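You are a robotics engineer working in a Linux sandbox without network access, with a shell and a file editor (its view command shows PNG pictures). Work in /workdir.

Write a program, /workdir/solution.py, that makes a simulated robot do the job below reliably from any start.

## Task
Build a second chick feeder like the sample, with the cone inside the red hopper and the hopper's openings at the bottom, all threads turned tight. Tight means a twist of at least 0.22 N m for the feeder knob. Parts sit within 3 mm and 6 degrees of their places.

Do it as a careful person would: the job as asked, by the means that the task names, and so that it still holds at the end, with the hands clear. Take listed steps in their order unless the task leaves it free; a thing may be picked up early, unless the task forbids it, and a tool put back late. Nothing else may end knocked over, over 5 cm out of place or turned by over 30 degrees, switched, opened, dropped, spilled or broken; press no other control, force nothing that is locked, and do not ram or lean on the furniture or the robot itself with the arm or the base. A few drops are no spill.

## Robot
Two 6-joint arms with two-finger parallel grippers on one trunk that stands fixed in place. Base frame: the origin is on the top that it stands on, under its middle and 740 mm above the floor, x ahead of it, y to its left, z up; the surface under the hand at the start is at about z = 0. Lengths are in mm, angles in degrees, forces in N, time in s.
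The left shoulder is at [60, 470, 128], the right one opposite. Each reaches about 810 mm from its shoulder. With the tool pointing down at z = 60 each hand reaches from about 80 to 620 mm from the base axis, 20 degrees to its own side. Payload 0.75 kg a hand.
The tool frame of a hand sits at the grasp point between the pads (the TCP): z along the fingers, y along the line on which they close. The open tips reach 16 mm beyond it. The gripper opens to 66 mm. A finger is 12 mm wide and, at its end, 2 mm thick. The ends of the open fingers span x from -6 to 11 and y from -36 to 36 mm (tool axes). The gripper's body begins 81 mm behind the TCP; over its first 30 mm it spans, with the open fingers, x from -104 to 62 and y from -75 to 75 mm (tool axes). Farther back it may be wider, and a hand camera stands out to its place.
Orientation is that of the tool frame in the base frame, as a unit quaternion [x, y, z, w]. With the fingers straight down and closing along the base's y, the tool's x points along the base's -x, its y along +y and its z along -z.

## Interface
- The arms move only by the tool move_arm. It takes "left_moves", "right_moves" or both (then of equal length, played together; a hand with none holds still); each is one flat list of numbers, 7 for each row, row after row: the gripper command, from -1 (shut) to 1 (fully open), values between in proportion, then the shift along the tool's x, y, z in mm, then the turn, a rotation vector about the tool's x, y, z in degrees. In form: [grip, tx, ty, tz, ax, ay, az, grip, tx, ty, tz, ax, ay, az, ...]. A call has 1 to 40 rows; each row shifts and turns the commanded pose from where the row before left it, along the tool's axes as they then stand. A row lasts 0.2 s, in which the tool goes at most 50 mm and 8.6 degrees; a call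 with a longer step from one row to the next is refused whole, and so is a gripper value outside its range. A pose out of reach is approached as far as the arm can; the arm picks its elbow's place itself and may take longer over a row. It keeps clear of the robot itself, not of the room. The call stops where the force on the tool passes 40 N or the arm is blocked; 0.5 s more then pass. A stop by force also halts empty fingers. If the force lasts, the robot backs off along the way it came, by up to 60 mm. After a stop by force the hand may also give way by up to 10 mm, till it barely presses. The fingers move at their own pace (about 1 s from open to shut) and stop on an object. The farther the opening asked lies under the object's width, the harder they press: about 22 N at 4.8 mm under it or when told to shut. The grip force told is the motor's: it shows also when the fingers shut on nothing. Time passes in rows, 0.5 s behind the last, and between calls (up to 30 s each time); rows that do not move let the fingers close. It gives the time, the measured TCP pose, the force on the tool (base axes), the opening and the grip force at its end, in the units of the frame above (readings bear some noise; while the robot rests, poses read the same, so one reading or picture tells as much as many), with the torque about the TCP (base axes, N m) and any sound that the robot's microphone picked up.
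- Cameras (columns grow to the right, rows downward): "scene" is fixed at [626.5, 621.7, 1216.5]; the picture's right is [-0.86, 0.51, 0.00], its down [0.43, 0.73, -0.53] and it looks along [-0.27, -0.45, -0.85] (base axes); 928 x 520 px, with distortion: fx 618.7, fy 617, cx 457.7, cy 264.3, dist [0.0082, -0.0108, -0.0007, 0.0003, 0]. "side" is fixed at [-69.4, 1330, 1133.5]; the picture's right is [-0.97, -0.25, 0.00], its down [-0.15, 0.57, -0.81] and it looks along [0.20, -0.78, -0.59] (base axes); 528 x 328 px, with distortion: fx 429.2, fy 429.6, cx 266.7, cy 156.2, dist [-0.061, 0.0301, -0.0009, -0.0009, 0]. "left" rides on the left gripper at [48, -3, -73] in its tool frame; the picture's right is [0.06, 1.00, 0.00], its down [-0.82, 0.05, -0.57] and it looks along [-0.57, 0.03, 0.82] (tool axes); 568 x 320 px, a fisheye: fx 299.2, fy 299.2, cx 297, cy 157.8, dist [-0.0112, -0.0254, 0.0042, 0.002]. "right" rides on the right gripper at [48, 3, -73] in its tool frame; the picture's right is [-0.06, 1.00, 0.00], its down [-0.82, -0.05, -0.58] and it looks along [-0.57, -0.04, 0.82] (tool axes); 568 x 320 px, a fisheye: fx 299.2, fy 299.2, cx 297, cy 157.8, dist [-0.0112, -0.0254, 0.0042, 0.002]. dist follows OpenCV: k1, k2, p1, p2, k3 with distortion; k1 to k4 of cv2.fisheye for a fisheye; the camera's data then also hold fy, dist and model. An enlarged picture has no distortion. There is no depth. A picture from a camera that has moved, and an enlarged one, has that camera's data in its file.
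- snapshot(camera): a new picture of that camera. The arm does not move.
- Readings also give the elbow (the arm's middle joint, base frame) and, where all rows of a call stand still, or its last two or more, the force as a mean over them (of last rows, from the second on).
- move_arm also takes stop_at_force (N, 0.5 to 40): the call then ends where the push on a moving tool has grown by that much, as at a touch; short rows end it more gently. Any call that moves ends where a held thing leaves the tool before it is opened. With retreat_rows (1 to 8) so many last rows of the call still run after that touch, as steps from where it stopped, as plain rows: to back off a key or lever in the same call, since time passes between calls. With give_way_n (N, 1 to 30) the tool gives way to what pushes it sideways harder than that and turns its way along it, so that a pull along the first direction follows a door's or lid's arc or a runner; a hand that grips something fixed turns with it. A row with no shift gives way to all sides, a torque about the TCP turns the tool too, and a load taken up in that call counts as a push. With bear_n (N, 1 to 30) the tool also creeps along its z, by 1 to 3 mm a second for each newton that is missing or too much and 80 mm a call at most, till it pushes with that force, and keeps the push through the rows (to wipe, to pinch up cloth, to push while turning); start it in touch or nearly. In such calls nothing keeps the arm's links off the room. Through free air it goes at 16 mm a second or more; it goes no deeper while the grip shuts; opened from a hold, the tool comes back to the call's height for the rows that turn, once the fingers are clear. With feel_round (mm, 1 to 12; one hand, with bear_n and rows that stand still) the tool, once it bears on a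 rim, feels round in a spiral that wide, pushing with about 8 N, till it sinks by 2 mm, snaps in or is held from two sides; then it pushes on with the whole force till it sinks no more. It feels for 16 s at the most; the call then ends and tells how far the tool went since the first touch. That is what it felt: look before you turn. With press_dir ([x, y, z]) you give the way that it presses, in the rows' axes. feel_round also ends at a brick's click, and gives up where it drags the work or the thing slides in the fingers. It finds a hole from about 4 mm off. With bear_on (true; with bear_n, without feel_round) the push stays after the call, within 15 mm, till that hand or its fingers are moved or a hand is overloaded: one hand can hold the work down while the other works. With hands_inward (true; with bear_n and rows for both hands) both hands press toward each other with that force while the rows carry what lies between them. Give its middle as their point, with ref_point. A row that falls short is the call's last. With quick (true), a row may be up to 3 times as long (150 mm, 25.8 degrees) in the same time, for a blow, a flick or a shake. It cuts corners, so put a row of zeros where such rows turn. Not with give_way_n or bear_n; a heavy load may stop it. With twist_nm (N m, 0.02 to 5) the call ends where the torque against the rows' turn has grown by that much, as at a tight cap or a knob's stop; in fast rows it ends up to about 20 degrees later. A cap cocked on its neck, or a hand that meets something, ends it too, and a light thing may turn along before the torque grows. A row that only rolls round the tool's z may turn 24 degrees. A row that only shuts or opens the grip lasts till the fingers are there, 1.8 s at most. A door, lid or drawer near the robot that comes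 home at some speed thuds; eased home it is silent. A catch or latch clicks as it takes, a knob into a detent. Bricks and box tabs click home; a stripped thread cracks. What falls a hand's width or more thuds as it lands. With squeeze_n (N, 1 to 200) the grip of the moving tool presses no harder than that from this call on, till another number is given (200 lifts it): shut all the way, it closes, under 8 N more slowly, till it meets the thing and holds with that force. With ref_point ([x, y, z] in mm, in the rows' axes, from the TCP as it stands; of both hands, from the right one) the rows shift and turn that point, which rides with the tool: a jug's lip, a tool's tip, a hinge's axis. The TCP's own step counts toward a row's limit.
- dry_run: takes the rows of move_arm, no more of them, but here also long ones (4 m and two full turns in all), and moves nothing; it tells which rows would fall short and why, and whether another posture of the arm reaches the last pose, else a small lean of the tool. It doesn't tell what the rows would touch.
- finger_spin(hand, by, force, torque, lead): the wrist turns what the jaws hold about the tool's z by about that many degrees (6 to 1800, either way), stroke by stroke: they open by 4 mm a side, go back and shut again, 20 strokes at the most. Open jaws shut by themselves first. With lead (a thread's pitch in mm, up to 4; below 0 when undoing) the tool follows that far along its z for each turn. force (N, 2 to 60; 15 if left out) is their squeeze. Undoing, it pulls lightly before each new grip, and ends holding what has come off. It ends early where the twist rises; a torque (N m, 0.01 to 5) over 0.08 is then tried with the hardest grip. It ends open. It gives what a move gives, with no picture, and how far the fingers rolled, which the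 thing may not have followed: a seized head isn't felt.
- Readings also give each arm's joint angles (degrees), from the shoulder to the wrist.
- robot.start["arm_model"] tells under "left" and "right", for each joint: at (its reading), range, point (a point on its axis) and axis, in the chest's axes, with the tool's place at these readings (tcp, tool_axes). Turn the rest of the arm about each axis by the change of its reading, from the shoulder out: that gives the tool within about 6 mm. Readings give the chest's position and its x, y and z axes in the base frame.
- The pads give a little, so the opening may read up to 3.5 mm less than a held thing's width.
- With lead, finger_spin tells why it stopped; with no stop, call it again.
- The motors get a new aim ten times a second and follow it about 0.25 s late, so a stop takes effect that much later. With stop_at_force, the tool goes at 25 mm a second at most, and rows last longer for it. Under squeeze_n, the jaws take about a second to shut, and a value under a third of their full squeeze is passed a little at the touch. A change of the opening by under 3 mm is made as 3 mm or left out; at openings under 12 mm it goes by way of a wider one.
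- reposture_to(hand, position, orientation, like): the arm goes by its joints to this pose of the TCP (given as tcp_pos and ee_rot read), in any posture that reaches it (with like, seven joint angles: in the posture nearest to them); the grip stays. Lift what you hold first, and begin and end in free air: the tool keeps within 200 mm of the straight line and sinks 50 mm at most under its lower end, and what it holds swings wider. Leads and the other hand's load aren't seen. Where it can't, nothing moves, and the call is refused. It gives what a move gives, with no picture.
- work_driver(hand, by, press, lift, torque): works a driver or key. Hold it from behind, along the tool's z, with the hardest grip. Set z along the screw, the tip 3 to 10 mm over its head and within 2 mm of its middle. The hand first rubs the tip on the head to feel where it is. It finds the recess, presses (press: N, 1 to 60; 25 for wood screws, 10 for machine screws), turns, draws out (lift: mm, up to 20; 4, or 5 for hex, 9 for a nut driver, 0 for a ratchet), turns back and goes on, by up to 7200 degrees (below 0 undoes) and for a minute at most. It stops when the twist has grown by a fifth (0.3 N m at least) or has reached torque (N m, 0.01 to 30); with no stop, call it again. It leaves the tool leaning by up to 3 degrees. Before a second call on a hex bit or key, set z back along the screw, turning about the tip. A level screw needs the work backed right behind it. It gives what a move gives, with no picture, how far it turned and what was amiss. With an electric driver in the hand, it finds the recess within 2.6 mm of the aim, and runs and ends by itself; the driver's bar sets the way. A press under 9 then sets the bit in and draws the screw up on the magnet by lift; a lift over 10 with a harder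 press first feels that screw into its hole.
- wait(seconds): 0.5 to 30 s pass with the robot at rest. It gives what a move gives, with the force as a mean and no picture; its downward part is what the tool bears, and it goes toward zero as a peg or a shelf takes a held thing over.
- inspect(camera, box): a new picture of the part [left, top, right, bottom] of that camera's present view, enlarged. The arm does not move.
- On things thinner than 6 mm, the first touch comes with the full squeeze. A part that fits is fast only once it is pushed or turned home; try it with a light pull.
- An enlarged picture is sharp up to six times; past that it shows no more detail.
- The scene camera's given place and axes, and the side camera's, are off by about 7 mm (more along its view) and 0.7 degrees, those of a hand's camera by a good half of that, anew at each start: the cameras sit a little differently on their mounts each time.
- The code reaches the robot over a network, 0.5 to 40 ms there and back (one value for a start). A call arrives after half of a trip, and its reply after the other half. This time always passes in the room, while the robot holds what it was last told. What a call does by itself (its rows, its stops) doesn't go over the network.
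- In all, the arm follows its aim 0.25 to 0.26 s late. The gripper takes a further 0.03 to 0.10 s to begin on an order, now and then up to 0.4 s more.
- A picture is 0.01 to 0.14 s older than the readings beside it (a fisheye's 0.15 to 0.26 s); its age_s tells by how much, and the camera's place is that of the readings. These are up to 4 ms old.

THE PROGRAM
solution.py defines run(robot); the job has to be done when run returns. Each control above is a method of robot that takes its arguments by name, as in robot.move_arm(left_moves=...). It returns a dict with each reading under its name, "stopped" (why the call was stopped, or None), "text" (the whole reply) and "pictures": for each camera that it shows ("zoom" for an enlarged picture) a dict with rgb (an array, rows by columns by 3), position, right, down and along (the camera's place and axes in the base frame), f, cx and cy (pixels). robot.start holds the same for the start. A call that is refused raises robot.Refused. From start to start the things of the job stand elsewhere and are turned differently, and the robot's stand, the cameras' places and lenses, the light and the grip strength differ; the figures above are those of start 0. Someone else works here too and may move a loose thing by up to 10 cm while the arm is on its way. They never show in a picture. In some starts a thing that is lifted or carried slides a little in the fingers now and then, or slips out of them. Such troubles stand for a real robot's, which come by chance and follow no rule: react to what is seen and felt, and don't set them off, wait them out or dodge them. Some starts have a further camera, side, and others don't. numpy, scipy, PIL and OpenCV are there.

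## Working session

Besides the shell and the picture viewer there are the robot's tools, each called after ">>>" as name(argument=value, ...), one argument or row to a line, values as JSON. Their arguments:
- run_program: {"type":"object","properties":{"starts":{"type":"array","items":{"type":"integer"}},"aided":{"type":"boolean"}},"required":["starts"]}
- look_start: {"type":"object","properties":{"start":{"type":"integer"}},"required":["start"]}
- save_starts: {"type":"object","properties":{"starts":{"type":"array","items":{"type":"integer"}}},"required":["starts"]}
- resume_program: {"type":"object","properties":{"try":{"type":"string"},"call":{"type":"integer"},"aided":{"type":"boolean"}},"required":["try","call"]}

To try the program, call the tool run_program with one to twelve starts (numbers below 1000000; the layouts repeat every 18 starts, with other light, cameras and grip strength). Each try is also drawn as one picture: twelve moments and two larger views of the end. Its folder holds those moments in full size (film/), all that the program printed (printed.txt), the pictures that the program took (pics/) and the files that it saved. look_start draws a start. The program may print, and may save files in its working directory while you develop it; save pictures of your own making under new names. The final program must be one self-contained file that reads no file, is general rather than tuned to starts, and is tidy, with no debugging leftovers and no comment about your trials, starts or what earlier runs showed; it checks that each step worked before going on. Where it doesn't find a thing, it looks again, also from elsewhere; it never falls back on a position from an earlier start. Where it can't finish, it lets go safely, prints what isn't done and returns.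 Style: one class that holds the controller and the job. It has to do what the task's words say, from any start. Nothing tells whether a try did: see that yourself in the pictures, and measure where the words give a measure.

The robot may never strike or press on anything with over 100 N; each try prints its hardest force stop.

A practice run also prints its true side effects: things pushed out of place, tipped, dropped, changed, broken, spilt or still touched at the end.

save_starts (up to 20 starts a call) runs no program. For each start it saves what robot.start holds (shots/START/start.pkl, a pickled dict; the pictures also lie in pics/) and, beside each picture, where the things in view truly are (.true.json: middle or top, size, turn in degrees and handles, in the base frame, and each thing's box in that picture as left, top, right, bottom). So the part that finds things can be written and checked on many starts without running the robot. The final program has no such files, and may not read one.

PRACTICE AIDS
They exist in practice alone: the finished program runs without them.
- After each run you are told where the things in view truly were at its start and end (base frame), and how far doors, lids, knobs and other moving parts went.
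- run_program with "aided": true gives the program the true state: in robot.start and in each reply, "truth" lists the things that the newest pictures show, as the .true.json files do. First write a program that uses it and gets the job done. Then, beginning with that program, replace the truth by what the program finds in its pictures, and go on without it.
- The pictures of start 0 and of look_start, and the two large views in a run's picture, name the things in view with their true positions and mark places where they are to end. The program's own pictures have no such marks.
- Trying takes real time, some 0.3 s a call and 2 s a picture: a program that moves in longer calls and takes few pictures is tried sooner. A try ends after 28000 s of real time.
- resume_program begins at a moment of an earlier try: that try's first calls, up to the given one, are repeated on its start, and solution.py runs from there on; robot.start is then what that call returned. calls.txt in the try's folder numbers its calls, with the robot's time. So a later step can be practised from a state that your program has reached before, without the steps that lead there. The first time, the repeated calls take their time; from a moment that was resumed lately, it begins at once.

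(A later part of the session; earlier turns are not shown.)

View /workdir/v/m.png

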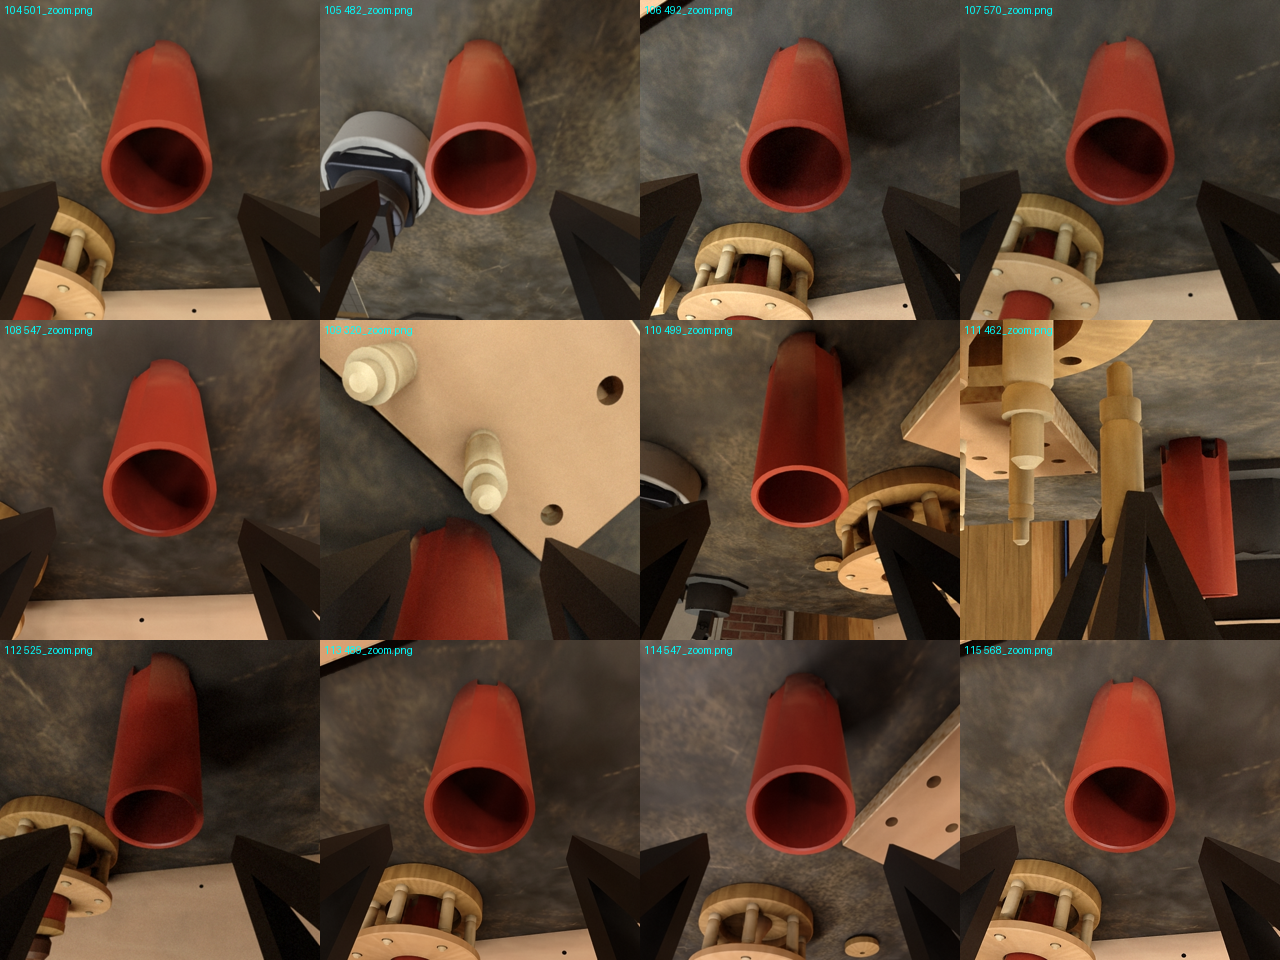

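>>> run_program(
  starts=[116,117,118,119,120,121,122,123,124,125,126,127],
  aided=false,
)

```text
start 116: the program ran to its end; ended at 1072 s after 665 calls; force stops 0; side effects: none; picture: runs/056_start116/film.png
truly, at the start (base frame, mm): feeder dish middle [244.0, -47.0, 83.0], turned -97.0 degrees; guard bar middle [263.0, 325.0, 51.0], turned -90.0 degrees; guard bar middle [263.0, 275.0, 51.0], turned -90.0 degrees; guard bar middle [263.0, 225.0, 51.0], turned -90.0 degrees; guard bar middle [263.0, 175.0, 51.0], turned -90.0 degrees; guard bar middle [207.0, 300.0, 51.0], turned -90.0 degrees; guard bar middle [207.0, 250.0, 51.0], turned -90.0 degrees; guard bar middle [207.0, 200.0, 51.0], turned -90.0 degrees; spreader cone middle [377.0, 222.0, 24.0], turned 83.0 degrees; guard ring middle [316.0, -312.0, 6.0], turned -95.0 degrees; hopper tube middle [121.0, 173.0, 63.0], turned 104.0 degrees; hopper lid middle [461.0, -39.0, 12.0], turned -126.0 degrees; feeder knob middle [452.0, -259.0, 16.0], turned 73.0 degrees; sample feeder middle [570.0, 140.0, 91.0], turned -80.0 degrees; sample sign middle [560.0, -90.0, 30.0], turned -94.0 degrees
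truly, at the end (base frame, mm): feeder dish middle [244.0, -48.0, 83.0], turned -107.0 degrees; guard bar middle [180.0, -72.0, 59.0], turned -112.0 degrees; guard bar middle [185.0, -13.0, 59.0], turned -87.0 degrees; guard bar middle [234.0, 21.0, 59.0], turned -113.0 degrees; guard bar middle [283.0, -104.0, 59.0], turned -118.0 degrees; guard bar middle [314.0, -53.0, 59.0], turned -152.0 degrees; guard bar middle [292.0, 3.0, 59.0], turned -136.0 degrees; guard bar middle [224.0, -113.0, 59.0], turned -117.0 degrees; spreader cone middle [245.0, -47.0, 34.0], turned 114.0 degrees; guard ring middle [245.0, -46.0, 96.0], turned -4.0 degrees; hopper tube middle [246.0, -47.0, 72.0], turned 106.0 degrees; hopper lid middle [245.0, -47.0, 139.0], turned -117.0 degrees; feeder knob middle [244.0, -48.0, 166.0], turned 86.0 degrees
The feeder is built and its knob is tight.

start 117: the program ran to its end; ended at 1195 s after 737 calls; force stops 0; side effects: none; picture: runs/056_start117/film.png
truly, at the start (base frame, mm): feeder dish middle [381.0, 58.0, 83.0], turned -179.0 degrees; guard bar middle [313.0, 375.0, 51.0], turned -90.0 degrees; guard bar middle [313.0, 325.0, 51.0], turned -90.0 degrees; guard bar middle [313.0, 275.0, 51.0], turned -90.0 degrees; guard bar middle [313.0, 225.0, 51.0], turned -90.0 degrees; guard bar middle [257.0, 350.0, 51.0], turned -90.0 degrees; guard bar middle [257.0, 300.0, 51.0], turned -90.0 degrees; guard bar middle [257.0, 250.0, 51.0], turned -90.0 degrees; spreader cone middle [417.0, 208.0, 24.0], turned 85.0 degrees; guard ring middle [259.0, -184.0, 6.0], turned -7.0 degrees; hopper tube middle [406.0, 315.0, 63.0], turned -87.0 degrees; hopper lid middle [228.0, 137.0, 12.0], turned 25.0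 degrees; feeder knob middle [504.0, -63.0, 16.0], turned -93.0 degrees; sample sign middle [610.0, -40.0, 30.0], turned -94.0 degrees; sample feeder middle [620.0, 190.0, 91.0], turned -80.0 degrees
truly, at the end (base frame, mm): feeder dish middle [221.0, -13.0, 83.0], turned 124.0 degrees; guard bar middle [152.0, -7.0, 59.0], turned -169.0 degrees; guard bar middle [280.0, -47.0, 59.0], turned -83.0 degrees; guard bar middle [285.0, 12.0, 59.0], turned -167.0 degrees; guard bar middle [241.0, 53.0, 59.0], turned -154.0 degrees; guard bar middle [174.0, -63.0, 59.0], turned -153.0 degrees; guard bar middle [231.0, -81.0, 59.0], turned -155.0 degrees; guard bar middle [181.0, 44.0, 59.0], turned -126.0 degrees; spreader cone middle [220.0, -12.0, 34.0], turned -40.0 degrees; guard ring middle [221.0, -12.0, 96.0], turned 22.0 degrees; hopper tube middle [221.0, -13.0, 72.0], turned -167.0 degrees; hopper lid middle [221.0, -13.0, 139.0], turned -20.0 degrees; feeder knob middle [221.0, -13.0, 166.0], turned -134.0 degrees
The feeder is built and its knob is tight.

start 118: the program ran to its end; ended at 1233 s after 735 calls; force stops 0; side effects: none; picture: runs/056_start118/film.png
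truly, at the start (base frame, mm): feeder dish middle [279.0, -79.0, 83.0], turned 8.0 degrees; guard bar middle [313.0, 275.0, 51.0], turned -90.0 degrees; guard bar middle [313.0, 225.0, 51.0], turned -90.0 degrees; guard bar middle [313.0, 175.0, 51.0], turned -90.0 degrees; guard bar middle [313.0, 125.0, 51.0], turned -90.0 degrees; guard bar middle [257.0, 250.0, 51.0], turned -90.0 degrees; guard bar middle [257.0, 200.0, 51.0], turned -90.0 degrees; guard bar middle [257.0, 150.0, 51.0], turned -90.0 degrees; spreader cone middle [475.0, 104.0, 24.0], turned 21.0 degrees; guard ring middle [240.0, -311.0, 6.0], turned -141.0 degrees; hopper tube middle [441.0, 198.0, 63.0], turned 117.0 degrees; hopper lid middle [447.0, -383.0, 12.0], turned 161.0 degrees; feeder knob middle [481.0, -138.0, 16.0], turned -81.0 degrees; sample feeder middle [620.0, 90.0, 91.0], turned -80.0 degrees; sample sign middle [610.0, -140.0, 30.0], turned -94.0 degrees
truly, at the end (base frame, mm): feeder dish middle [189.0, -26.0, 83.0], turned -40.0 degrees; guard bar middle [122.0, -9.0, 59.0], turned 168.0 degrees; guard bar middle [161.0, 36.0, 59.0], turned -130.0 degrees; guard bar middle [221.0, 35.0, 59.0], turned -178.0 degrees; guard bar middle [134.0, -68.0, 59.0], turned -116.0 degrees; guard bar middle [187.0, -95.0, 59.0], turned -163.0 degrees; guard bar middle [241.0, -71.0, 59.0], turned 137.0 degrees; guard bar middle [257.0, -13.0, 59.0], turned -163.0 degrees; spreader cone middle [189.0, -27.0, 34.0], turned -65.0 degrees; guard ring middle [190.0, -27.0, 96.0], turned -92.0 degrees; hopper tube middle [190.0, -28.0, 72.0], turned 13.0 degrees; hopper lid middle [189.0, -27.0, 139.0], turned 161.0 degrees; feeder knob middle [189.0, -26.0, 166.0], turned -120.0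 degrees
Setback: the cone isn't between the fingers any more.
The feeder is built and its knob is tight.

start 119: the program ran to its end; ended at 235 s after 148 calls; force stops 0; side effects: none; picture: runs/056_start119/film.png
truly, at the start (base frame, mm): feeder dish middle [276.0, 35.0, 83.0], turned 8.0 degrees; guard bar middle [313.0, 325.0, 51.0], turned -90.0 degrees; guard bar middle [313.0, 275.0, 51.0], turned -90.0 degrees; guard bar middle [313.0, 225.0, 51.0], turned -90.0 degrees; guard bar middle [313.0, 175.0, 51.0], turned -90.0 degrees; guard bar middle [257.0, 300.0, 51.0], turned -90.0 degrees; guard bar middle [257.0, 250.0, 51.0], turned -90.0 degrees; guard bar middle [257.0, 200.0, 51.0], turned -90.0 degrees; spreader cone middle [435.0, 246.0, 24.0], turned -178.0 degrees; guard ring middle [179.0, -248.0, 6.0], turned 166.0 degrees; hopper tube middle [96.0, 228.0, 63.0], turned 173.0 degrees; hopper lid middle [435.0, -22.0, 12.0], turned -96.0 degrees; feeder knob middle [329.0, -313.0, 16.0], turned 163.0 degrees; sample sign middle [610.0, -90.0, 30.0], turned -94.0 degrees; sample feeder middle [620.0, 140.0, 91.0], turned -80.0 degrees
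truly, at the end (base frame, mm): feeder dish middle [277.0, 34.0, 83.0], turned 8.0 degrees; guard bar middle [313.0, 325.0, 51.0], turned -90.0 degrees; guard bar middle [313.0, 275.0, 51.0], turned -90.0 degrees; guard bar middle [313.0, 225.0, 51.0], turned -90.0 degrees; guard bar middle [313.0, 175.0, 51.0], turned -90.0 degrees; guard bar middle [257.0, 300.0, 51.0], turned -90.0 degrees; guard bar middle [257.0, 250.0, 51.0], turned -90.0 degrees; guard bar middle [257.0, 200.0, 51.0], turned -90.0 degrees; spreader cone middle [278.0, 33.0, 34.0], turned 158.0 degrees; guard ring middle [179.0, -248.0, 6.0], turned 166.0 degrees; hopper tube middle [96.0, 228.0, 63.0], turned 173.0 degrees; hopper lid middle [435.0, -22.0, 12.0], turned -96.0 degrees; feeder knob middle [329.0, -313.0, 16.0], turned 163.0 degrees
Setback: the bar isn't where it was.
Setback: the bar isn't where it was.
Setback: the bar isn't where it was.
Setback: the bar isn't where it was.
Not done. Still to fit: bar, bar, bar, bar, bar, bar, bar, ring, tube, lid, knob.

start 120: the program ran to its end; ended at 1304 s after 815 calls; force stops 0; side effects: none; picture: runs/056_start120/film.png
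truly, at the start (base frame, mm): feeder dish middle [324.0, 13.0, 83.0], turned 121.0 degrees; guard bar middle [313.0, 325.0, 51.0], turned -90.0 degrees; guard bar middle [313.0, 275.0, 51.0], turned -90.0 degrees; guard bar middle [313.0, 225.0, 51.0], turned -90.0 degrees; guard bar middle [313.0, 175.0, 51.0], turned -90.0 degrees; guard bar middle [257.0, 300.0, 51.0], turned -90.0 degrees; guard bar middle [257.0, 250.0, 51.0], turned -90.0 degrees; guard bar middle [257.0, 200.0, 51.0], turned -90.0 degrees; spreader cone middle [480.0, 320.0, 24.0], turned 129.0 degrees; guard ring middle [228.0, -245.0, 6.0], turned -99.0 degrees; hopper tube middle [219.0, 373.0, 63.0], turned 88.0 degrees; hopper lid middle [522.0, -334.0, 12.0], turned -121.0 degrees; feeder knob middle [504.0, -55.0, 16.0], turned -9.0 degrees; sample feeder middle [620.0, 140.0, 91.0], turned -80.0 degrees; sample sign middle [610.0, -90.0, 30.0], turned -94.0 degrees
truly, at the end (base frame, mm): feeder dish middle [279.0, 42.0, 83.0], turned -167.0 degrees; guard bar middle [333.0, 86.0, 59.0], turned -32.0 degrees; guard bar middle [279.0, 111.0, 59.0], turned 14.0 degrees; guard bar middle [249.0, -20.0, 59.0], turned 4.0 degrees; guard bar middle [211.0, 27.0, 59.0], turned -26.0 degrees; guard bar middle [346.0, 27.0, 59.0], turned -11.0 degrees; guard bar middle [309.0, -20.0, 59.0], turned -56.0 degrees; guard bar middle [225.0, 85.0, 59.0], turned -47.0 degrees; spreader cone middle [279.0, 43.0, 34.0], turned 156.0 degrees; guard ring middle [278.0, 43.0, 96.0], turned -13.0 degrees; hopper tube middle [280.0, 44.0, 72.0], turned 134.0 degrees; hopper lid middle [279.0, 43.0, 139.0], turned 11.0 degrees; feeder knob middle [279.0, 42.0, 166.0], turned 2.0 degrees
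The feeder is built and its knob is tight.

start 121: the program ran to its end; ended at 1207 s after 718 calls; force stops 0; side effects: none; picture: runs/056_start121/film.png
truly, at the start (base frame, mm): feeder dish middle [98.0, -186.0, 83.0], turned -71.0 degrees; guard bar middle [263.0, 175.0, 51.0], turned -90.0 degrees; guard bar middle [263.0, 125.0, 51.0], turned -90.0 degrees; guard bar middle [263.0, 75.0, 51.0], turned -90.0 degrees; guard bar middle [263.0, 25.0, 51.0], turned -90.0 degrees; guard bar middle [207.0, 150.0, 51.0], turned -90.0 degrees; guard bar middle [207.0, 100.0, 51.0], turned -90.0 degrees; guard bar middle [207.0, 50.0, 51.0], turned -90.0 degrees; spreader cone middle [409.0, 41.0, 24.0], turned 169.0 degrees; guard ring middle [341.0, -537.0, 6.0], turned -19.0 degrees; hopper tube middle [347.0, 196.0, 63.0], turned 133.0 degrees; hopper lid middle [287.0, -89.0, 12.0], turned 100.0 degrees; feeder knob middle [341.0, -255.0, 16.0], turned 102.0 degrees; sample sign middle [560.0, -240.0, 30.0], turned -94.0 degrees
truly, at the end (base frame, mm): feeder dish middle [142.0, -116.0, 83.0], turned -96.0 degrees; guard bar middle [118.0, -52.0, 59.0], turned -165.0 degrees; guard bar middle [178.0, -58.0, 59.0], turned -128.0 degrees; guard bar middle [191.0, -164.0, 59.0], turned -69.0 degrees; guard bar middle [134.0, -185.0, 59.0], turned -105.0 degrees; guard bar middle [210.0, -108.0, 59.0], turned -147.0 degrees; guard bar middle [76.0, -94.0, 59.0], turned -126.0 degrees; guard bar middle [84.0, -154.0, 59.0], turned -100.0 degrees; spreader cone middle [142.0, -117.0, 34.0], turned -125.0 degrees; guard ring middle [142.0, -116.0, 96.0], turned 110.0 degrees; hopper tube middle [142.0, -117.0, 72.0], turned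 64.0 degrees; hopper lid middle [142.0, -117.0, 139.0], turned 11.0 degrees; feeder knob middle [142.0, -116.0, 166.0], turned 111.0 degrees; sample sign middle [560.0, -240.0, 30.0], turned -94.0 degrees
The feeder is built and its knob is tight.

start 122: the program ran to its end; ended at 1127 s after 713 calls; force stops 0; side effects: none; picture: runs/056_start122/film.png
truly, at the start (base frame, mm): feeder dish middle [217.0, 8.0, 83.0], turned -17.0 degrees; guard bar middle [313.0, 425.0, 51.0], turned -90.0 degrees; guard bar middle [313.0, 375.0, 51.0], turned -90.0 degrees; guard bar middle [313.0, 325.0, 51.0], turned -90.0 degrees; guard bar middle [313.0, 275.0, 51.0], turned -90.0 degrees; guard bar middle [257.0, 400.0, 51.0], turned -90.0 degrees; guard bar middle [257.0, 350.0, 51.0], turned -90.0 degrees; guard bar middle [257.0, 300.0, 51.0], turned -90.0 degrees; spreader cone middle [427.0, 229.0, 24.0], turned -145.0 degrees; guard ring middle [466.0, -274.0, 6.0], turned 72.0 degrees; hopper tube middle [436.0, 404.0, 63.0], turned 108.0 degrees; hopper lid middle [227.0, -180.0, 12.0], turned 116.0 degrees; feeder knob middle [456.0, -46.0, 16.0], turned -166.0 degrees; sample feeder middle [620.0, 240.0, 91.0], turned -80.0 degrees; sample sign middle [610.0, 10.0, 30.0], turned -94.0 degrees
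truly, at the end (base frame, mm): feeder dish middle [217.0, 20.0, 83.0], turned -143.0 degrees; guard bar middle [162.0, -21.0, 59.0], turned 149.0 degrees; guard bar middle [215.0, -48.0, 59.0], turned 87.0 degrees; guard bar middle [285.0, 33.0, 59.0], turned 128.0 degrees; guard bar middle [270.0, -24.0, 59.0], turned 111.0 degrees; guard bar middle [151.0, 38.0, 59.0], turned 168.0 degrees; guard bar middle [190.0, 83.0, 59.0], turned 114.0 degrees; guard bar middle [250.0, 82.0, 59.0], turned 166.0 degrees; spreader cone middle [218.0, 20.0, 34.0], turned -57.0 degrees; guard ring middle [219.0, 20.0, 96.0], turned -41.0 degrees; hopper tube middle [218.0, 20.0, 72.0], turned -79.0 degrees; hopper lid middle [217.0, 20.0, 139.0], turned -44.0 degrees; feeder knob middle [217.0, 20.0, 166.0], turned 149.0 degrees
The feeder is built and its knob is tight.

start 123: the program ran to its end; ended at 1239 s after 766 calls; force stops 0; side effects: none; picture: runs/056_start123/film.png
truly, at the start (base frame, mm): feeder dish middle [345.0, 79.0, 83.0], turned 9.0 degrees; guard bar middle [313.0, 375.0, 51.0], turned -90.0 degrees; guard bar middle [313.0, 325.0, 51.0], turned -90.0 degrees; guard bar middle [313.0, 275.0, 51.0], turned -90.0 degrees; guard bar middle [313.0, 225.0, 51.0], turned -90.0 degrees; guard bar middle [257.0, 350.0, 51.0], turned -90.0 degrees; guard bar middle [257.0, 300.0, 51.0], turned -90.0 degrees; guard bar middle [257.0, 250.0, 51.0], turned -90.0 degrees; spreader cone middle [411.0, 323.0, 24.0], turned -146.0 degrees; guard ring middle [135.0, -195.0, 6.0], turned 11.0 degrees; hopper tube middle [82.0, 84.0, 63.0], turned -43.0 degrees; hopper lid middle [430.0, -134.0, 12.0], turned -13.0 degrees; feeder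 knob middle [532.0, -144.0, 16.0], turned -104.0 degrees; sample feeder middle [620.0, 190.0, 91.0], turned -80.0 degrees; sample sign middle [610.0, -40.0, 30.0], turned -94.0 degrees
truly, at the end (base frame, mm): feeder dish middle [343.0, 94.0, 83.0], turned 137.0 degrees; guard bar middle [292.0, 142.0, 59.0], turned 58.0 degrees; guard bar middle [409.0, 74.0, 59.0], turned -9.0 degrees; guard bar middle [368.0, 30.0, 59.0], turned 48.0 degrees; guard bar middle [309.0, 35.0, 59.0], turned 30.0 degrees; guard bar middle [348.0, 163.0, 59.0], turned 16.0 degrees; guard bar middle [400.0, 133.0, 59.0], turned 37.0 degrees; guard bar middle [275.0, 84.0, 59.0], turned -4.0 degrees; spreader cone middle [344.0, 95.0, 34.0], turned 49.0 degrees; guard ring middle [343.0, 95.0, 96.0], turned -171.0 degrees; hopper tube middle [344.0, 95.0, 72.0], turned 117.0 degrees; hopper lid middle [343.0, 95.0, 139.0], turned 120.0 degrees; feeder knob middle [343.0, 94.0, 166.0], turned 40.0 degrees
Setback: the knob isn't between the fingers any more.
The feeder is built and its knob is tight.

start 124: the program ran to its end; ended at 1113 s after 692 calls; force stops 0; side effects: none; picture: runs/056_start124/film.png
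truly, at the start (base frame, mm): feeder dish middle [169.0, -4.0, 83.0], turned 92.0 degrees; guard bar middle [313.0, 325.0, 51.0], turned -90.0 degrees; guard bar middle [313.0, 275.0, 51.0], turned -90.0 degrees; guard bar middle [313.0, 225.0, 51.0], turned -90.0 degrees; guard bar middle [313.0, 175.0, 51.0], turned -90.0 degrees; guard bar middle [257.0, 300.0, 51.0], turned -90.0 degrees; guard bar middle [257.0, 250.0, 51.0], turned -90.0 degrees; guard bar middle [257.0, 200.0, 51.0], turned -90.0 degrees; spreader cone middle [429.0, 199.0, 24.0], turned 152.0 degrees; guard ring middle [180.0, -264.0, 6.0], turned -131.0 degrees; hopper tube middle [415.0, 300.0, 63.0], turned 179.0 degrees; hopper lid middle [453.0, -250.0, 12.0], turned -12.0 degrees; feeder knob middle [534.0, -71.0, 16.0], turned 26.0 degrees; sample sign middle [610.0, -90.0, 30.0], turned -94.0 degrees; sample feeder middle [620.0, 140.0, 91.0], turned -80.0 degrees
truly, at the end (base frame, mm): feeder dish middle [169.0, -26.0, 83.0], turned -20.0 degrees; guard bar middle [121.0, 24.0, 59.0], turned 136.0 degrees; guard bar middle [178.0, 43.0, 59.0], turned -156.0 degrees; guard bar middle [228.0, 10.0, 59.0], turned 148.0 degrees; guard bar middle [234.0, -50.0, 59.0], turned 133.0 degrees; guard bar middle [100.0, -32.0, 59.0], turned 125.0 degrees; guard bar middle [131.0, -83.0, 59.0], turned 180.0 degrees; guard bar middle [190.0, -92.0, 59.0], turned 98.0 degrees; spreader cone middle [169.0, -26.0, 34.0], turned -79.0 degrees; guard ring middle [170.0, -26.0, 96.0], turned 82.0 degrees; hopper tube middle [170.0, -26.0, 72.0], turned 14.0 degrees; hopper lid middle [169.0, -26.0, 139.0], turned -79.0 degrees; feeder knob middle [169.0, -26.0, 166.0], turned -73.0 degrees
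Setback: the lid isn't where it was.
The feeder is built and its knob is tight.

start 125: the program ran to its end; ended at 1254 s after 772 calls; force stops 0; side effects: none; picture: runs/056_start125/film.png
truly, at the start (base frame, mm): feeder dish middle [298.0, -1.0, 83.0], turned -178.0 degrees; guard bar middle [263.0, 375.0, 51.0], turned -90.0 degrees; guard bar middle [263.0, 325.0, 51.0], turned -90.0 degrees; guard bar middle [263.0, 275.0, 51.0], turned -90.0 degrees; guard bar middle [263.0, 225.0, 51.0], turned -90.0 degrees; guard bar middle [207.0, 350.0, 51.0], turned -90.0 degrees; guard bar middle [207.0, 300.0, 51.0], turned -90.0 degrees; guard bar middle [207.0, 250.0, 51.0], turned -90.0 degrees; spreader cone middle [384.0, 210.0, 24.0], turned -145.0 degrees; guard ring middle [149.0, -273.0, 6.0], turned 144.0 degrees; hopper tube middle [399.0, 348.0, 63.0], turned 174.0 degrees; hopper lid middle [489.0, -231.0, 12.0], turned 140.0 degrees; feeder knob middle [477.0, 11.0, 16.0], turned -91.0 degrees; sample sign middle [560.0, -40.0, 30.0], turned -94.0 degrees; sample feeder middle [570.0, 190.0, 91.0], turned -80.0 degrees
truly, at the end (base frame, mm): feeder dish middle [281.0, 38.0, 83.0], turned 137.0 degrees; guard bar middle [306.0, -26.0, 59.0], turned -139.0 degrees; guard bar middle [347.0, 18.0, 59.0], turned -93.0 degrees; guard bar middle [338.0, 77.0, 59.0], turned -150.0 degrees; guard bar middle [286.0, 107.0, 59.0], turned -151.0 degrees; guard bar middle [246.0, -22.0, 59.0], turned -115.0 degrees; guard bar middle [213.0, 28.0, 59.0], turned -158.0 degrees; guard bar middle [231.0, 85.0, 59.0], turned -107.0 degrees; spreader cone middle [281.0, 38.0, 34.0], turned 22.0 degrees; guard ring middle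 [282.0, 38.0, 96.0], turned -120.0 degrees; hopper tube middle [281.0, 38.0, 72.0], turned 82.0 degrees; hopper lid middle [281.0, 38.0, 139.0], turned 125.0 degrees; feeder knob middle [281.0, 38.0, 166.0], turned 170.0 degrees
Setback: the ring isn't where it was.
Setback: the ring isn't seen on its seat.
The feeder is built and its knob is tight.

start 126: the program ran to its end; ended at 1271 s after 789 calls; force stops 0; side effects: none; picture: runs/056_start126/film.png
truly, at the start (base frame, mm): feeder dish middle [454.0, -128.0, 83.0], turned 85.0 degrees; guard bar middle [313.0, 325.0, 51.0], turned -90.0 degrees; guard bar middle [313.0, 275.0, 51.0], turned -90.0 degrees; guard bar middle [313.0, 225.0, 51.0], turned -90.0 degrees; guard bar middle [313.0, 175.0, 51.0], turned -90.0 degrees; guard bar middle [257.0, 300.0, 51.0], turned -90.0 degrees; guard bar middle [257.0, 250.0, 51.0], turned -90.0 degrees; guard bar middle [257.0, 200.0, 51.0], turned -90.0 degrees; spreader cone middle [406.0, 189.0, 24.0], turned -44.0 degrees; guard ring middle [194.0, -271.0, 6.0], turned 143.0 degrees; hopper tube middle [482.0, 387.0, 63.0], turned -151.0 degrees; hopper lid middle [227.0, -59.0, 12.0], turned -122.0 degrees; feeder knob middle [360.0, -393.0, 16.0], turned -58.0 degrees; sample feeder middle [620.0, 140.0, 91.0], turned -80.0 degrees; sample sign middle [610.0, -90.0, 30.0], turned -94.0 degrees
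truly, at the end (base frame, mm): feeder dish middle [308.0, 60.0, 83.0], turned -36.0 degrees; guard bar middle [275.0, 121.0, 59.0], turned 119.0 degrees; guard bar middle [336.0, 123.0, 59.0], turned 65.0 degrees; guard bar middle [375.0, 79.0, 59.0], turned 132.0 degrees; guard bar middle [364.0, 19.0, 59.0], turned 116.0 degrees; guard bar middle [240.0, 72.0, 59.0], turned 107.0 degrees; guard bar middle [257.0, 15.0, 59.0], turned 162.0 degrees; guard bar middle [311.0, -9.0, 59.0], turned 82.0 degrees; spreader cone middle [308.0, 59.0, 34.0], turned -155.0 degrees; guard ring middle [309.0, 59.0, 96.0], turned 67.0 degrees; hopper tube middle [309.0, 60.0, 72.0], turned 11.0 degrees; hopper lid middle [309.0, 60.0, 139.0], turned 52.0 degrees; feeder knob middle [308.0, 60.0, 166.0], turned -106.0 degrees
Setback: the cone isn't where it was.
The feeder is built and its knob is tight.

start 127: the program ran to its end; ended at 1107 s after 694 calls; force stops 0; side effects: none; picture: runs/056_start127/film.png
truly, at the start (base frame, mm): feeder dish middle [247.0, 113.0, 83.0], turned -127.0 degrees; guard bar middle [313.0, 425.0, 51.0], turned -90.0 degrees; guard bar middle [313.0, 375.0, 51.0], turned -90.0 degrees; guard bar middle [313.0, 325.0, 51.0], turned -90.0 degrees; guard bar middle [313.0, 275.0, 51.0], turned -90.0 degrees; guard bar middle [257.0, 400.0, 51.0], turned -90.0 degrees; guard bar middle [257.0, 350.0, 51.0], turned -90.0 degrees; guard bar middle [257.0, 300.0, 51.0], turned -90.0 degrees; spreader cone middle [430.0, 322.0, 24.0], turned -44.0 degrees; guard ring middle [209.0, -243.0, 6.0], turned 146.0 degrees; hopper tube middle [376.0, 411.0, 63.0], turned 65.0 degrees; hopper lid middle [560.0, -150.0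, 12.0], turned -58.0 degrees; feeder knob middle [325.0, -52.0, 16.0], turned -149.0 degrees; sample feeder middle [620.0, 240.0, 91.0], turned -80.0 degrees; sample sign middle [610.0, 10.0, 30.0], turned -94.0 degrees
truly, at the end (base frame, mm): feeder dish middle [229.0, 107.0, 83.0], turned 179.0 degrees; guard bar middle [160.0, 108.0, 59.0], turned 142.0 degrees; guard bar middle [187.0, 162.0, 59.0], turned 150.0 degrees; guard bar middle [291.0, 135.0, 59.0], turned -156.0 degrees; guard bar middle [245.0, 174.0, 59.0], turned -174.0 degrees; guard bar middle [185.0, 54.0, 59.0], turned -130.0 degrees; guard bar middle [243.0, 39.0, 59.0], turned -142.0 degrees; guard bar middle [290.0, 76.0, 59.0], turned -113.0 degrees; spreader cone middle [228.0, 106.0, 34.0], turned 85.0 degrees; guard ring middle [229.0, 107.0, 96.0], turned 25.0 degrees; hopper tube middle [229.0, 106.0, 72.0], turned -41.0 degrees; hopper lid middle [229.0, 106.0, 139.0], turned -73.0 degrees; feeder knob middle [229.0, 107.0, 166.0], turned -149.0 degrees
The feeder is built and its knob is tight.
```

```bash
cd /workdir; md5sum solution.py; ls runs/056_start119 runs/056_start119/pics | head -100; cat runs/056_start119/printed.txt; wc -l src/*.py
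```

```text
519f5a3f4e92d5a2c140f3985d0623c7  solution.py
runs/056_start119:
calls.txt
film
film.png
pics
printed.txt
solution.py

runs/056_start119/pics:
000_left.json
000_left.png
000_right.json
000_right.png
000_scene.json
000_scene.png
000_side.json
000_side.png
004_left.json
004_left.png
005_zoom.json
005_zoom.png
007_zoom.json
007_zoom.png
010_zoom.json
010_zoom.png
012_zoom.json
012_zoom.png
016_zoom.json
016_zoom.png
019_zoom.json
019_zoom.png
022_zoom.json
022_zoom.png
025_zoom.json
025_zoom.png
027_zoom.json
027_zoom.png
030_zoom.json
030_zoom.png
032_zoom.json
032_zoom.png
036_zoom.json
036_zoom.png
039_zoom.json
039_zoom.png
041_zoom.json
041_zoom.png
045_zoom.json
045_zoom.png
047_zoom.json
047_zoom.png
050_zoom.json
050_zoom.png
052_zoom.json
052_zoom.png
055_zoom.json
055_zoom.png
057_zoom.json
057_zoom.png
060_zoom.json
060_zoom.png
064_left.json
064_left.png
065_zoom.json
065_zoom.png
066_zoom.json
066_zoom.png
067_zoom.json
067_zoom.png
069_zoom.json
069_zoom.png
070_zoom.json
070_zoom.png
071_zoom.json
071_zoom.png
072_zoom.json
072_zoom.png
074_left.json
074_left.png
075_zoom.json
075_zoom.png
076_zoom.json
076_zoom.png
078_zoom.json
078_zoom.png
080_left.json
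080_left.png
081_zoom.json
081_zoom.png
082_zoom.json
082_zoom.png
087_zoom.json
087_zoom.png
090_zoom.json
090_zoom.png
102_zoom.json
102_zoom.png
103_zoom.json
103_zoom.png
141_zoom.json
Setback: the bar isn't where it was.
Setback: the bar isn't where it was.
Setback: the bar isn't where it was.
Setback: the bar isn't where it was.
Not done. Still to fit: bar, bar, bar, bar, bar, bar, bar, ring, tube, lid, knob.
   357 src/a_head.py
   475 src/b_vision.py
   291 src/c_motion.py
   330 src/d_look.py
   194 src/e_handle.py
   405 src/z_job.py
  2052 total
```

```bash
cd /workdir; cat src/d_look.py
```

```text
    # ---- looking

    def take_view(self, camera, target=None, radius=0.0):
        """A new picture; with a target, enlarged round a ball there. None if that is out of sight."""
        if target is None:
            picture = self.robot.snapshot(camera=camera)["pictures"][camera]
        else:
            lens = self.lenses[camera]
            eye = self.tool(camera) @ self.arms[camera].mount if camera in HANDS else camera_of(lens)
            x, y, z = carry(invert(eye), target)
            if z < 20:
                return None
            half = max(radius * length((x, y, z)) / z**2, 0.1)
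            corners = distort(lens, np.array([x, y]) / z + half * np.array([(-1, -1), (1, -1), (1, 1), (-1, 1)]))
            low = np.maximum(corners.min(0), 0).astype(int)
            high = np.minimum(corners.max(0), lens["rgb"].shape[1::-1]).astype(int)
            if (high - low).min() < 16:
                return None
            picture = self.robot.inspect(camera=camera, box=[*low.tolist(), *high.tolist()])["pictures"]["zoom"]
        eye, joints = camera_of(picture), None
        if camera in HANDS:
            arm = self.arms[camera]
            joints = backward(arm.shoulder, eye @ invert(arm.given_mount))
            eye = self.tool_at(camera, joints) @ arm.mount
        view = view_of(picture, eye)
        view.joints = joints
        return view

    def look(self, camera, target=None, radius=0.0):
        """A new view in which the robot's own hands are masked."""
        view = self.take_view(camera, target, radius)
        for hand in HANDS if view else ():
            tool, fingers = self.tool(hand), finger_points(self.width(hand))
            if hand == camera:
                tool = view.camera @ invert(self.arms[hand].mount)
            for side in (fingers[fingers[:, 1] > 0], fingers[fingers[:, 1] < 0]):
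                blot_out(view, carry(tool, side[side[:, 2] > -30]))
                blot_out(view, carry(tool, side[side[:, 2] < -25]))
            if hand != camera:
                for middle, size in self.limbs(hand)[1:]:
                    blot_out(view, middle + box_points((-0.75 * size,) * 3, (0.75 * size,) * 3, 99))
        return view

    def screens(self, without=()):
        """What may hide things: all parts on the table and in the hands, but those at the given poses."""
        pieces = self.pieces() + [(arm.held.name, self.tool(hand) @ arm.held.pose)
                                  for hand, arm in self.arms.items() if arm.held]
        return [(name, pose) for name, pose in pieces
                if not any(name == other and np.allclose(pose, place, atol=0.01) for other, place in without)]

    def measure(self, camera, name, guess, span=12.0, doubt=ON_TABLE, turns=(0,), own=None, others=(), least=0.55):
        """Fits a thing near the guess, or the other guesses, in an enlarged view; None if it isn't borne out."""
        model = self.model(name)
        size = max(length(carry(place, solid_points(part)) - model.middle).max() for part, place in model.pieces)
        size += 25 * bool(model.lines)
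        view = self.look(camera, carry(guess, model.middle), min(size, 125) + span + 4)
        if view is None:
            return None
        own = self.things.get(name, guess) if own is None else own
        view.screens = self.screens([(part, own @ place) for part, place in model.pieces])
        found = best_fit(view, model, [guess, *others], doubt, span, turns)
        found.view = view
        return found if found.score > least else None

    def viewpoints(self, hand, target, distances, tilts=(0, 20, 40, -15), turns=(0, 30, -30, 60, -60, 95, -95)):
        """Free poses from which the hand's camera has the target in the clear part of its picture."""
        hull, columns, screens = self.hull(hand), self.surroundings(hand), self.screens()
        eye, sight = self.arms[hand].mount[:3, 3], euler("y", -21)[:, 2]
        for distance in distances:
            for tilt in tilts:
                for turn in turns:
                    axes = pointing(self.bearing(hand, target) + turn, tilt)
                    pose = frame(axes, target - axes @ (eye + distance * sight))
                    if not self.reaches(hand, pose, 4) or clearance(carry(pose, hull), columns) < 30:
                        continue
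                    if not any(screened(SOLIDS[name].profile, carry(invert(place), [target]),
                                        carry(invert(place), carry(pose, eye)), 60)[0]
                               for name, place in screens if name != "dish"):
                        yield pose

    def peer(self, hand, pose):
        """Takes the hand to a pose to look from, and its fingers out of the camera's way."""
        self.travel(hand, pose)
        if not self.arms[hand].held and self.arms[hand].opening < OPEN:
            self.set_opening(hand, OPEN)

    def face(self, hand, target, distance, alone=True, **options):
        """Takes the hand's camera to where it sees the target well; False if there is no such place."""
        if alone:
            self.make_way(hand, target)
        for pose in self.viewpoints(hand, target, distance * np.array([1, 1.25, 1.55, 1.9]), **options):
            if self.free_route(hand, pose):
                self.peer(hand, pose)
                return True
        return False

    def make_way(self, hand, place):
        """Parks the other hand if it stands anywhere near the place."""
        if min(length(middle[:2] - place[:2]) for middle, _ in self.limbs(OTHER[hand])) < 330:
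            self.park(OTHER[hand])

    # ---- finding the parts

    def tour(self, near=None):
        """Takes the hands to one outlook after another, first over a given place, and names each hand there."""
        for hand in self.nearest_first(near) if near is not None else ():
            if self.face(hand, near * (1, 1, 0), 330):
                yield hand
        for radius, tilt, bearings in OUTLOOKS:
            for hand in HANDS:
                for bearing in bearings:
                    self.park(OTHER[hand])
                    self.peer(hand, self.outlook(hand, bearing, radius, tilt))
                    yield hand

    def bare(self, view):
        """The view with all known things masked."""
        view = altered(view, blind=view.blind.copy(), maps={})
        for part, pose in self.screens():
            blot_out(view, carry(pose, solid_points(part)))
        if "rack" in self.things:
            blot_out(view, carry(self.things["rack"], box_points((*-RACK_HALF, 0), (*RACK_HALF, RACK_TOP), 300)))
        return view

    def find_standing(self, hand, view, name, rough=False):
        """Spots a thing on the bare table in the view and confirms it in an enlarged one; or None."""
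        model, colour = self.model(name), SOLIDS[name].colour if name in SOLIDS else "wood"
        small = name in ("bar", "cone", "tube", "lid", "knob")
        turns = TURNS.get(name, (0,))
        if name == "dish" and self.fitted:
            model = model_of([piece for piece in model.pieces if piece[0] != "bar"])
            turns = np.arange(21) * SOCKET_STEP / 3
        places = box_points((-60, -720, 0), (700, 720, 0), 3 if small else 6)[::2]
        for score, guess in spot(self.bare(view), model, colour, places):
            if score > (0.5 if name == "sample" else 0.62):
                doubt = (30, 30, 20, 4, 4, 8) if rough else (25, 25, 2, 0.6, 0.6, 8)
                found = self.measure(hand, name, guess, 10 if small else 25, doubt, turns)
                if found and self.is_credible(name, found):
                    return found
        return None

    def is_credible(self, name, found, least_seen=0.8):
        if name == "sample":
            return True
        colour = SOLIDS[name].colour if name in SOLIDS else "wood"
        least = {"rack": 0.76, "dish": 0.62 if self.fitted else 0.68}.get(name, 0.68)
        return found.score > least and stands_out(found.view, self.model(name), found.pose, colour, least_seen) > 0.5

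    def is_possible(self, view, name, pose):
        """Whether the part could rest so, on the table or on something but in nothing, and be seen there."""
        points, columns = carry(pose, solid_points(name)), self.obstacles()
        core = carry(pose, np.linspace((0, 0, 5), (0, 0, SOLIDS[name].height - 5), 12))
        lowest, middle = points[:, 2].min(), part_model(name).middle
        twins = [place for part, place in self.pieces() if part == name]
        return (lowest > -9 and (lowest < 9 or clearance(points, columns) < 4)
                and all(length(carry(twin, middle) - carry(pose, middle)) > 22 for twin in twins)
                and clearance(core, [each for each in columns if each[4] > 30]) > 0
                and share_in_sight(view, part_model(name), pose) > 0.5)

    def hiding_places(self, name):
        """For each thing against which a part doesn't stand out: the thing, and places on and beside it."""
        circles = {"dish": [(30, 11), (60, 24), (115, 0)], "ring": [(0, 0), (57, 12), (110, 0)],
                   "sample": [(57, 102), (115, 0)]}
        if len(self.fitted) >= ORDER.index("ring"):
            circles["dish"] = [(57, 102), (115, 0)] + [(0, 102), (60, 24)] * (name == "ring")
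        places = {thing: [radius * toward(angle) + (0, 0, z) for radius, z in circles[thing]
                          for angle in np.linspace(0, 360, radius // 9 + 1, endpoint=False)] for thing in circles}
        places["rack"] = [(x, y, RACK_TOP * (abs(x) < 50 and abs(y) < 100))
                          for x in range(-75, 76, 50) for y in range(-125, 126, 50)]
        return [(thing, carry(self.things[thing], places[thing])) for thing in ("dish", "rack", "ring", "sample")
                if thing in self.things]

    def examine(self, hand, name, guess):
        """Fits a fallen part in an enlarged view; None if it isn't there."""
        middle = part_model(name).middle
        others = [guess @ end_over_end(name)] * (name == "cone")
        if name in ("lid", "knob"):
            others = [moved(rest, carry(guess, middle) - carry(rest, middle)) for rest in resting_poses(name)]
        found = self.measure(hand, name, guess, 6, ANYHOW, TURNS.get(name, (0,)), others=others)
        if found is None or not self.is_possible(found.view, name, found.pose):
            return None
        found.score = trust_in(found.view, name, found)
        return found if found.score > 0.69 else None

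    def comb(self, hand, view, name, places):
        """The fits that enlarged views bear out for a part that stands or lies near one of the places."""
        view.screens = self.screens()
        places = places[in_sight(view, project(view, places)) & (np.abs(places[:, :2] - (330, 0)) < (390, 700)).all(1)]
        results = [self.examine(hand, name, guess) for guess in spot_anyhow(view, name, places, self.is_possible)]
        return list(filter(None, results))

    def find_fallen(self, hand, view, name):
        """Looks for a part on the bare table, then on and beside each thing in view; or None."""
        places = patches(self.bare(view), name)
        if name in self.last_places:
            around = box_points((-50, -50, 0), (50, 50, 0), 60)[::2]
            places = np.vstack([places, self.last_places[name] * (1, 1, 0) + around])
        results = self.comb(hand, view, name, places)
        for thing, places in self.hiding_places(name):
            if all(found.score < SURE for found in results) and in_sight(view, project(view, places)).mean() > 0.4:
                close = self.look(hand, places.mean(0) + (0, 0, 20), 150) or altered(view, maps={})
                close.explained = [(self.model(thing), self.things[thing])]
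                results += self.comb(hand, close, name, places)
        return max(results, key=lambda found: found.score, default=None)

    def confirm(self, hand, name, found):
        """Looks at a doubtful find from elsewhere, with the other hand's camera if it gets there; or None."""
        if found.score >= SURE:
            return found
        for observer in (OTHER[hand], hand):
            if self.face(observer, carry(found.pose, part_model(name).middle), 220):
                return self.examine(observer, name, found.pose)
        return found

    def search(self, names, rough=False):
        """Looks over the table till the named things are found. The sample only needs avoiding."""
        for count, hand in enumerate(self.tour()):
            view = self.look(hand)
            for name in names:
                found = name not in self.things and self.find_standing(hand, view, name, rough)
                if found:
                    self.things[name] = found.pose
            if all(name in self.things or (name == "sample" and count > 6) for name in names):
                return

    def require(self, name):
        if name not in self.things:
            self.search([name], rough=not self.surveyed)
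        if name not in self.things:
            raise Setback(f"the {name} can't be found")

    # ---- calibration

    def sight_fingers(self, hand):
        """Finds where the camera truly sits, from the outline of the fingers against the dish."""
        arm, results = self.arms[hand], []
        for opening in (40, 24):
            self.set_opening(hand, opening)
            view = self.take_view(hand, carry(self.tool(hand), (0, 0, 8)), 50)
            view.camera = arm.given_mount
            guesses = [frame(position=depth * arm.given_mount[:3, 2]) for depth in (-8, 0, 8)]
            results.append(best_fit(view, finger_model(self.width(hand)), guesses, (5, 5, 5, 0.4, 0.4, 0.4), 6))
        self.set_opening(hand, OPEN)
        tips = [carry(result.pose, (0, 0, FINGERTIP)) for result in results]
        if min(result.score for result in results) < 0.6 or length(tips[0] - tips[1]) > 2:
            return False
        arm.mount = arm.seen_mount = moved(arm.given_mount, (0, 0, FINGERTIP) - np.mean(tips, axis=0))
        return True

    def sight_dish(self, hand, spot_number):
        """Records one view of the dish for the calibration."""
        known = sum(sighting.hand == hand for sighting in self.sightings) >= 3
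        found = self.measure(hand, "dish", self.things["dish"], 20 if known else 70, (40, 40, 25, 5, 5, 8),
                             (0,) if known else (0, 17, -17), least=0.68)
        if found is None:
            return False
        self.sightings.append(SimpleNamespace(hand=hand, joints=found.view.joints, spot=spot_number,
                                              seen=invert(found.view.camera) @ found.pose))
        return True

    def solve_arms(self):
        """Fits joint offsets and camera mounts such that all views show the dish flat at one spot."""
        middle, tip = (0, 0, 28), frame(position=(0, 0, FINGERTIP))
        spots = sorted({sighting.spot for sighting in self.sightings})

        def adopt(values):
            for arm, own in zip(self.arms.values(), values[:24].reshape(2, 12)):
                arm.offsets = own[:6]
                arm.mount = tip @ frame(rotation_of(own[6:9]), own[9:]) @ invert(tip) @ arm.seen_mount

        def dish_in(sighting):
            return self.tool_at(sighting.hand, sighting.joints) @ self.arms[sighting.hand].mount @ sighting.seen

        def misses(values):
            adopt(values)
            rows = []
            for sighting in self.sightings:
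                x, y, yaw = values[24:].reshape(-1, 3)[spots.index(sighting.spot)]
                dish = dish_in(sighting)
                turns = dish[0, 2] * 57.3, dish[1, 2] * 57.3, wrap(yaw_of(dish) - yaw, SOCKET_STEP)
                rows.append(np.r_[(carry(dish, middle) - (x, y, 28)) / 0.5, np.divide(turns, 0.15)]
                            * min(1, 300 / length(sighting.seen[:3, 3])))
            return np.r_[np.ravel(rows), values[:24] / np.tile([2] * 6 + [0.4] * 3 + [0.4] * 3, 2)]

        latest = [dish_in([s for s in self.sightings if s.spot == number][-1]) for number in spots]
        start = np.r_[np.ravel([np.r_[arm.offsets, np.zeros(6)] for arm in self.arms.values()]),
                      np.ravel([(*dish[:2, 3], yaw_of(dish)) for dish in latest])]
        result = least_squares(misses, start, loss="soft_l1", f_scale=2, max_nfev=25)
        adopt(result.x)
        x, y, yaw = result.x[-3:]
        self.things["dish"] = upright(x, y, 0, yaw)
        return np.abs(result.fun[:-24]).reshape(-1, 6).max(1)

    def calibrate(self, hand, count, new_spot=False):
        """Views the dish from very different postures and refits the arms after each view."""
        self.park(OTHER[hand])
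        number = max((sighting.spot for sighting in self.sightings), default=0) + new_spot
        fingers_seen = self.arms[hand].seen_mount is not self.arms[hand].given_mount
        visited = []
        for _ in range(2 * count):
            dish = self.things["dish"][:3, 3] + (0, 0, 40)
            poses = self.viewpoints(hand, dish, (300, 380, 480), turns=(0, 40, -40, 80, -80, 125, -125))
            poses = [pose for pose in poses if pose[2, 3] > SAFE_HEIGHT + 25]
            nearest = min((length(pose[:3, 3] - dish) for pose in poses), default=0)
            poses = [pose for pose in poses if length(pose[:3, 3] - dish) < nearest + 130]
            if not poses:
                break
            postures = [self.joints_for(hand, pose) * (2, 1, 1, 1, 1, 0.5) for pose in poses]
            novelty = [min((length(posture - old) for old in visited), default=0) for posture in postures]
            visited.append(postures[np.argmax(novelty)])
            if not self.free_route(hand, poses[np.argmax(novelty)]):
                continue
            self.travel(hand, poses[np.argmax(novelty)])
            if not self.sight_dish(hand, number):
                number += 1
                del self.things["dish"]
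                self.require("dish")
                self.park(OTHER[hand])
                continue
            if self.solve_arms()[-1] > 12:
                number = self.sightings[-1].spot = number + 1
                self.solve_arms()
            if not fingers_seen:
                fingers_seen = self.sight_fingers(hand)
                self.solve_arms()
            count -= 1
            if count <= 0 and fingers_seen:
                return
        raise Setback(f"the {hand} hand's camera can't be calibrated")
```

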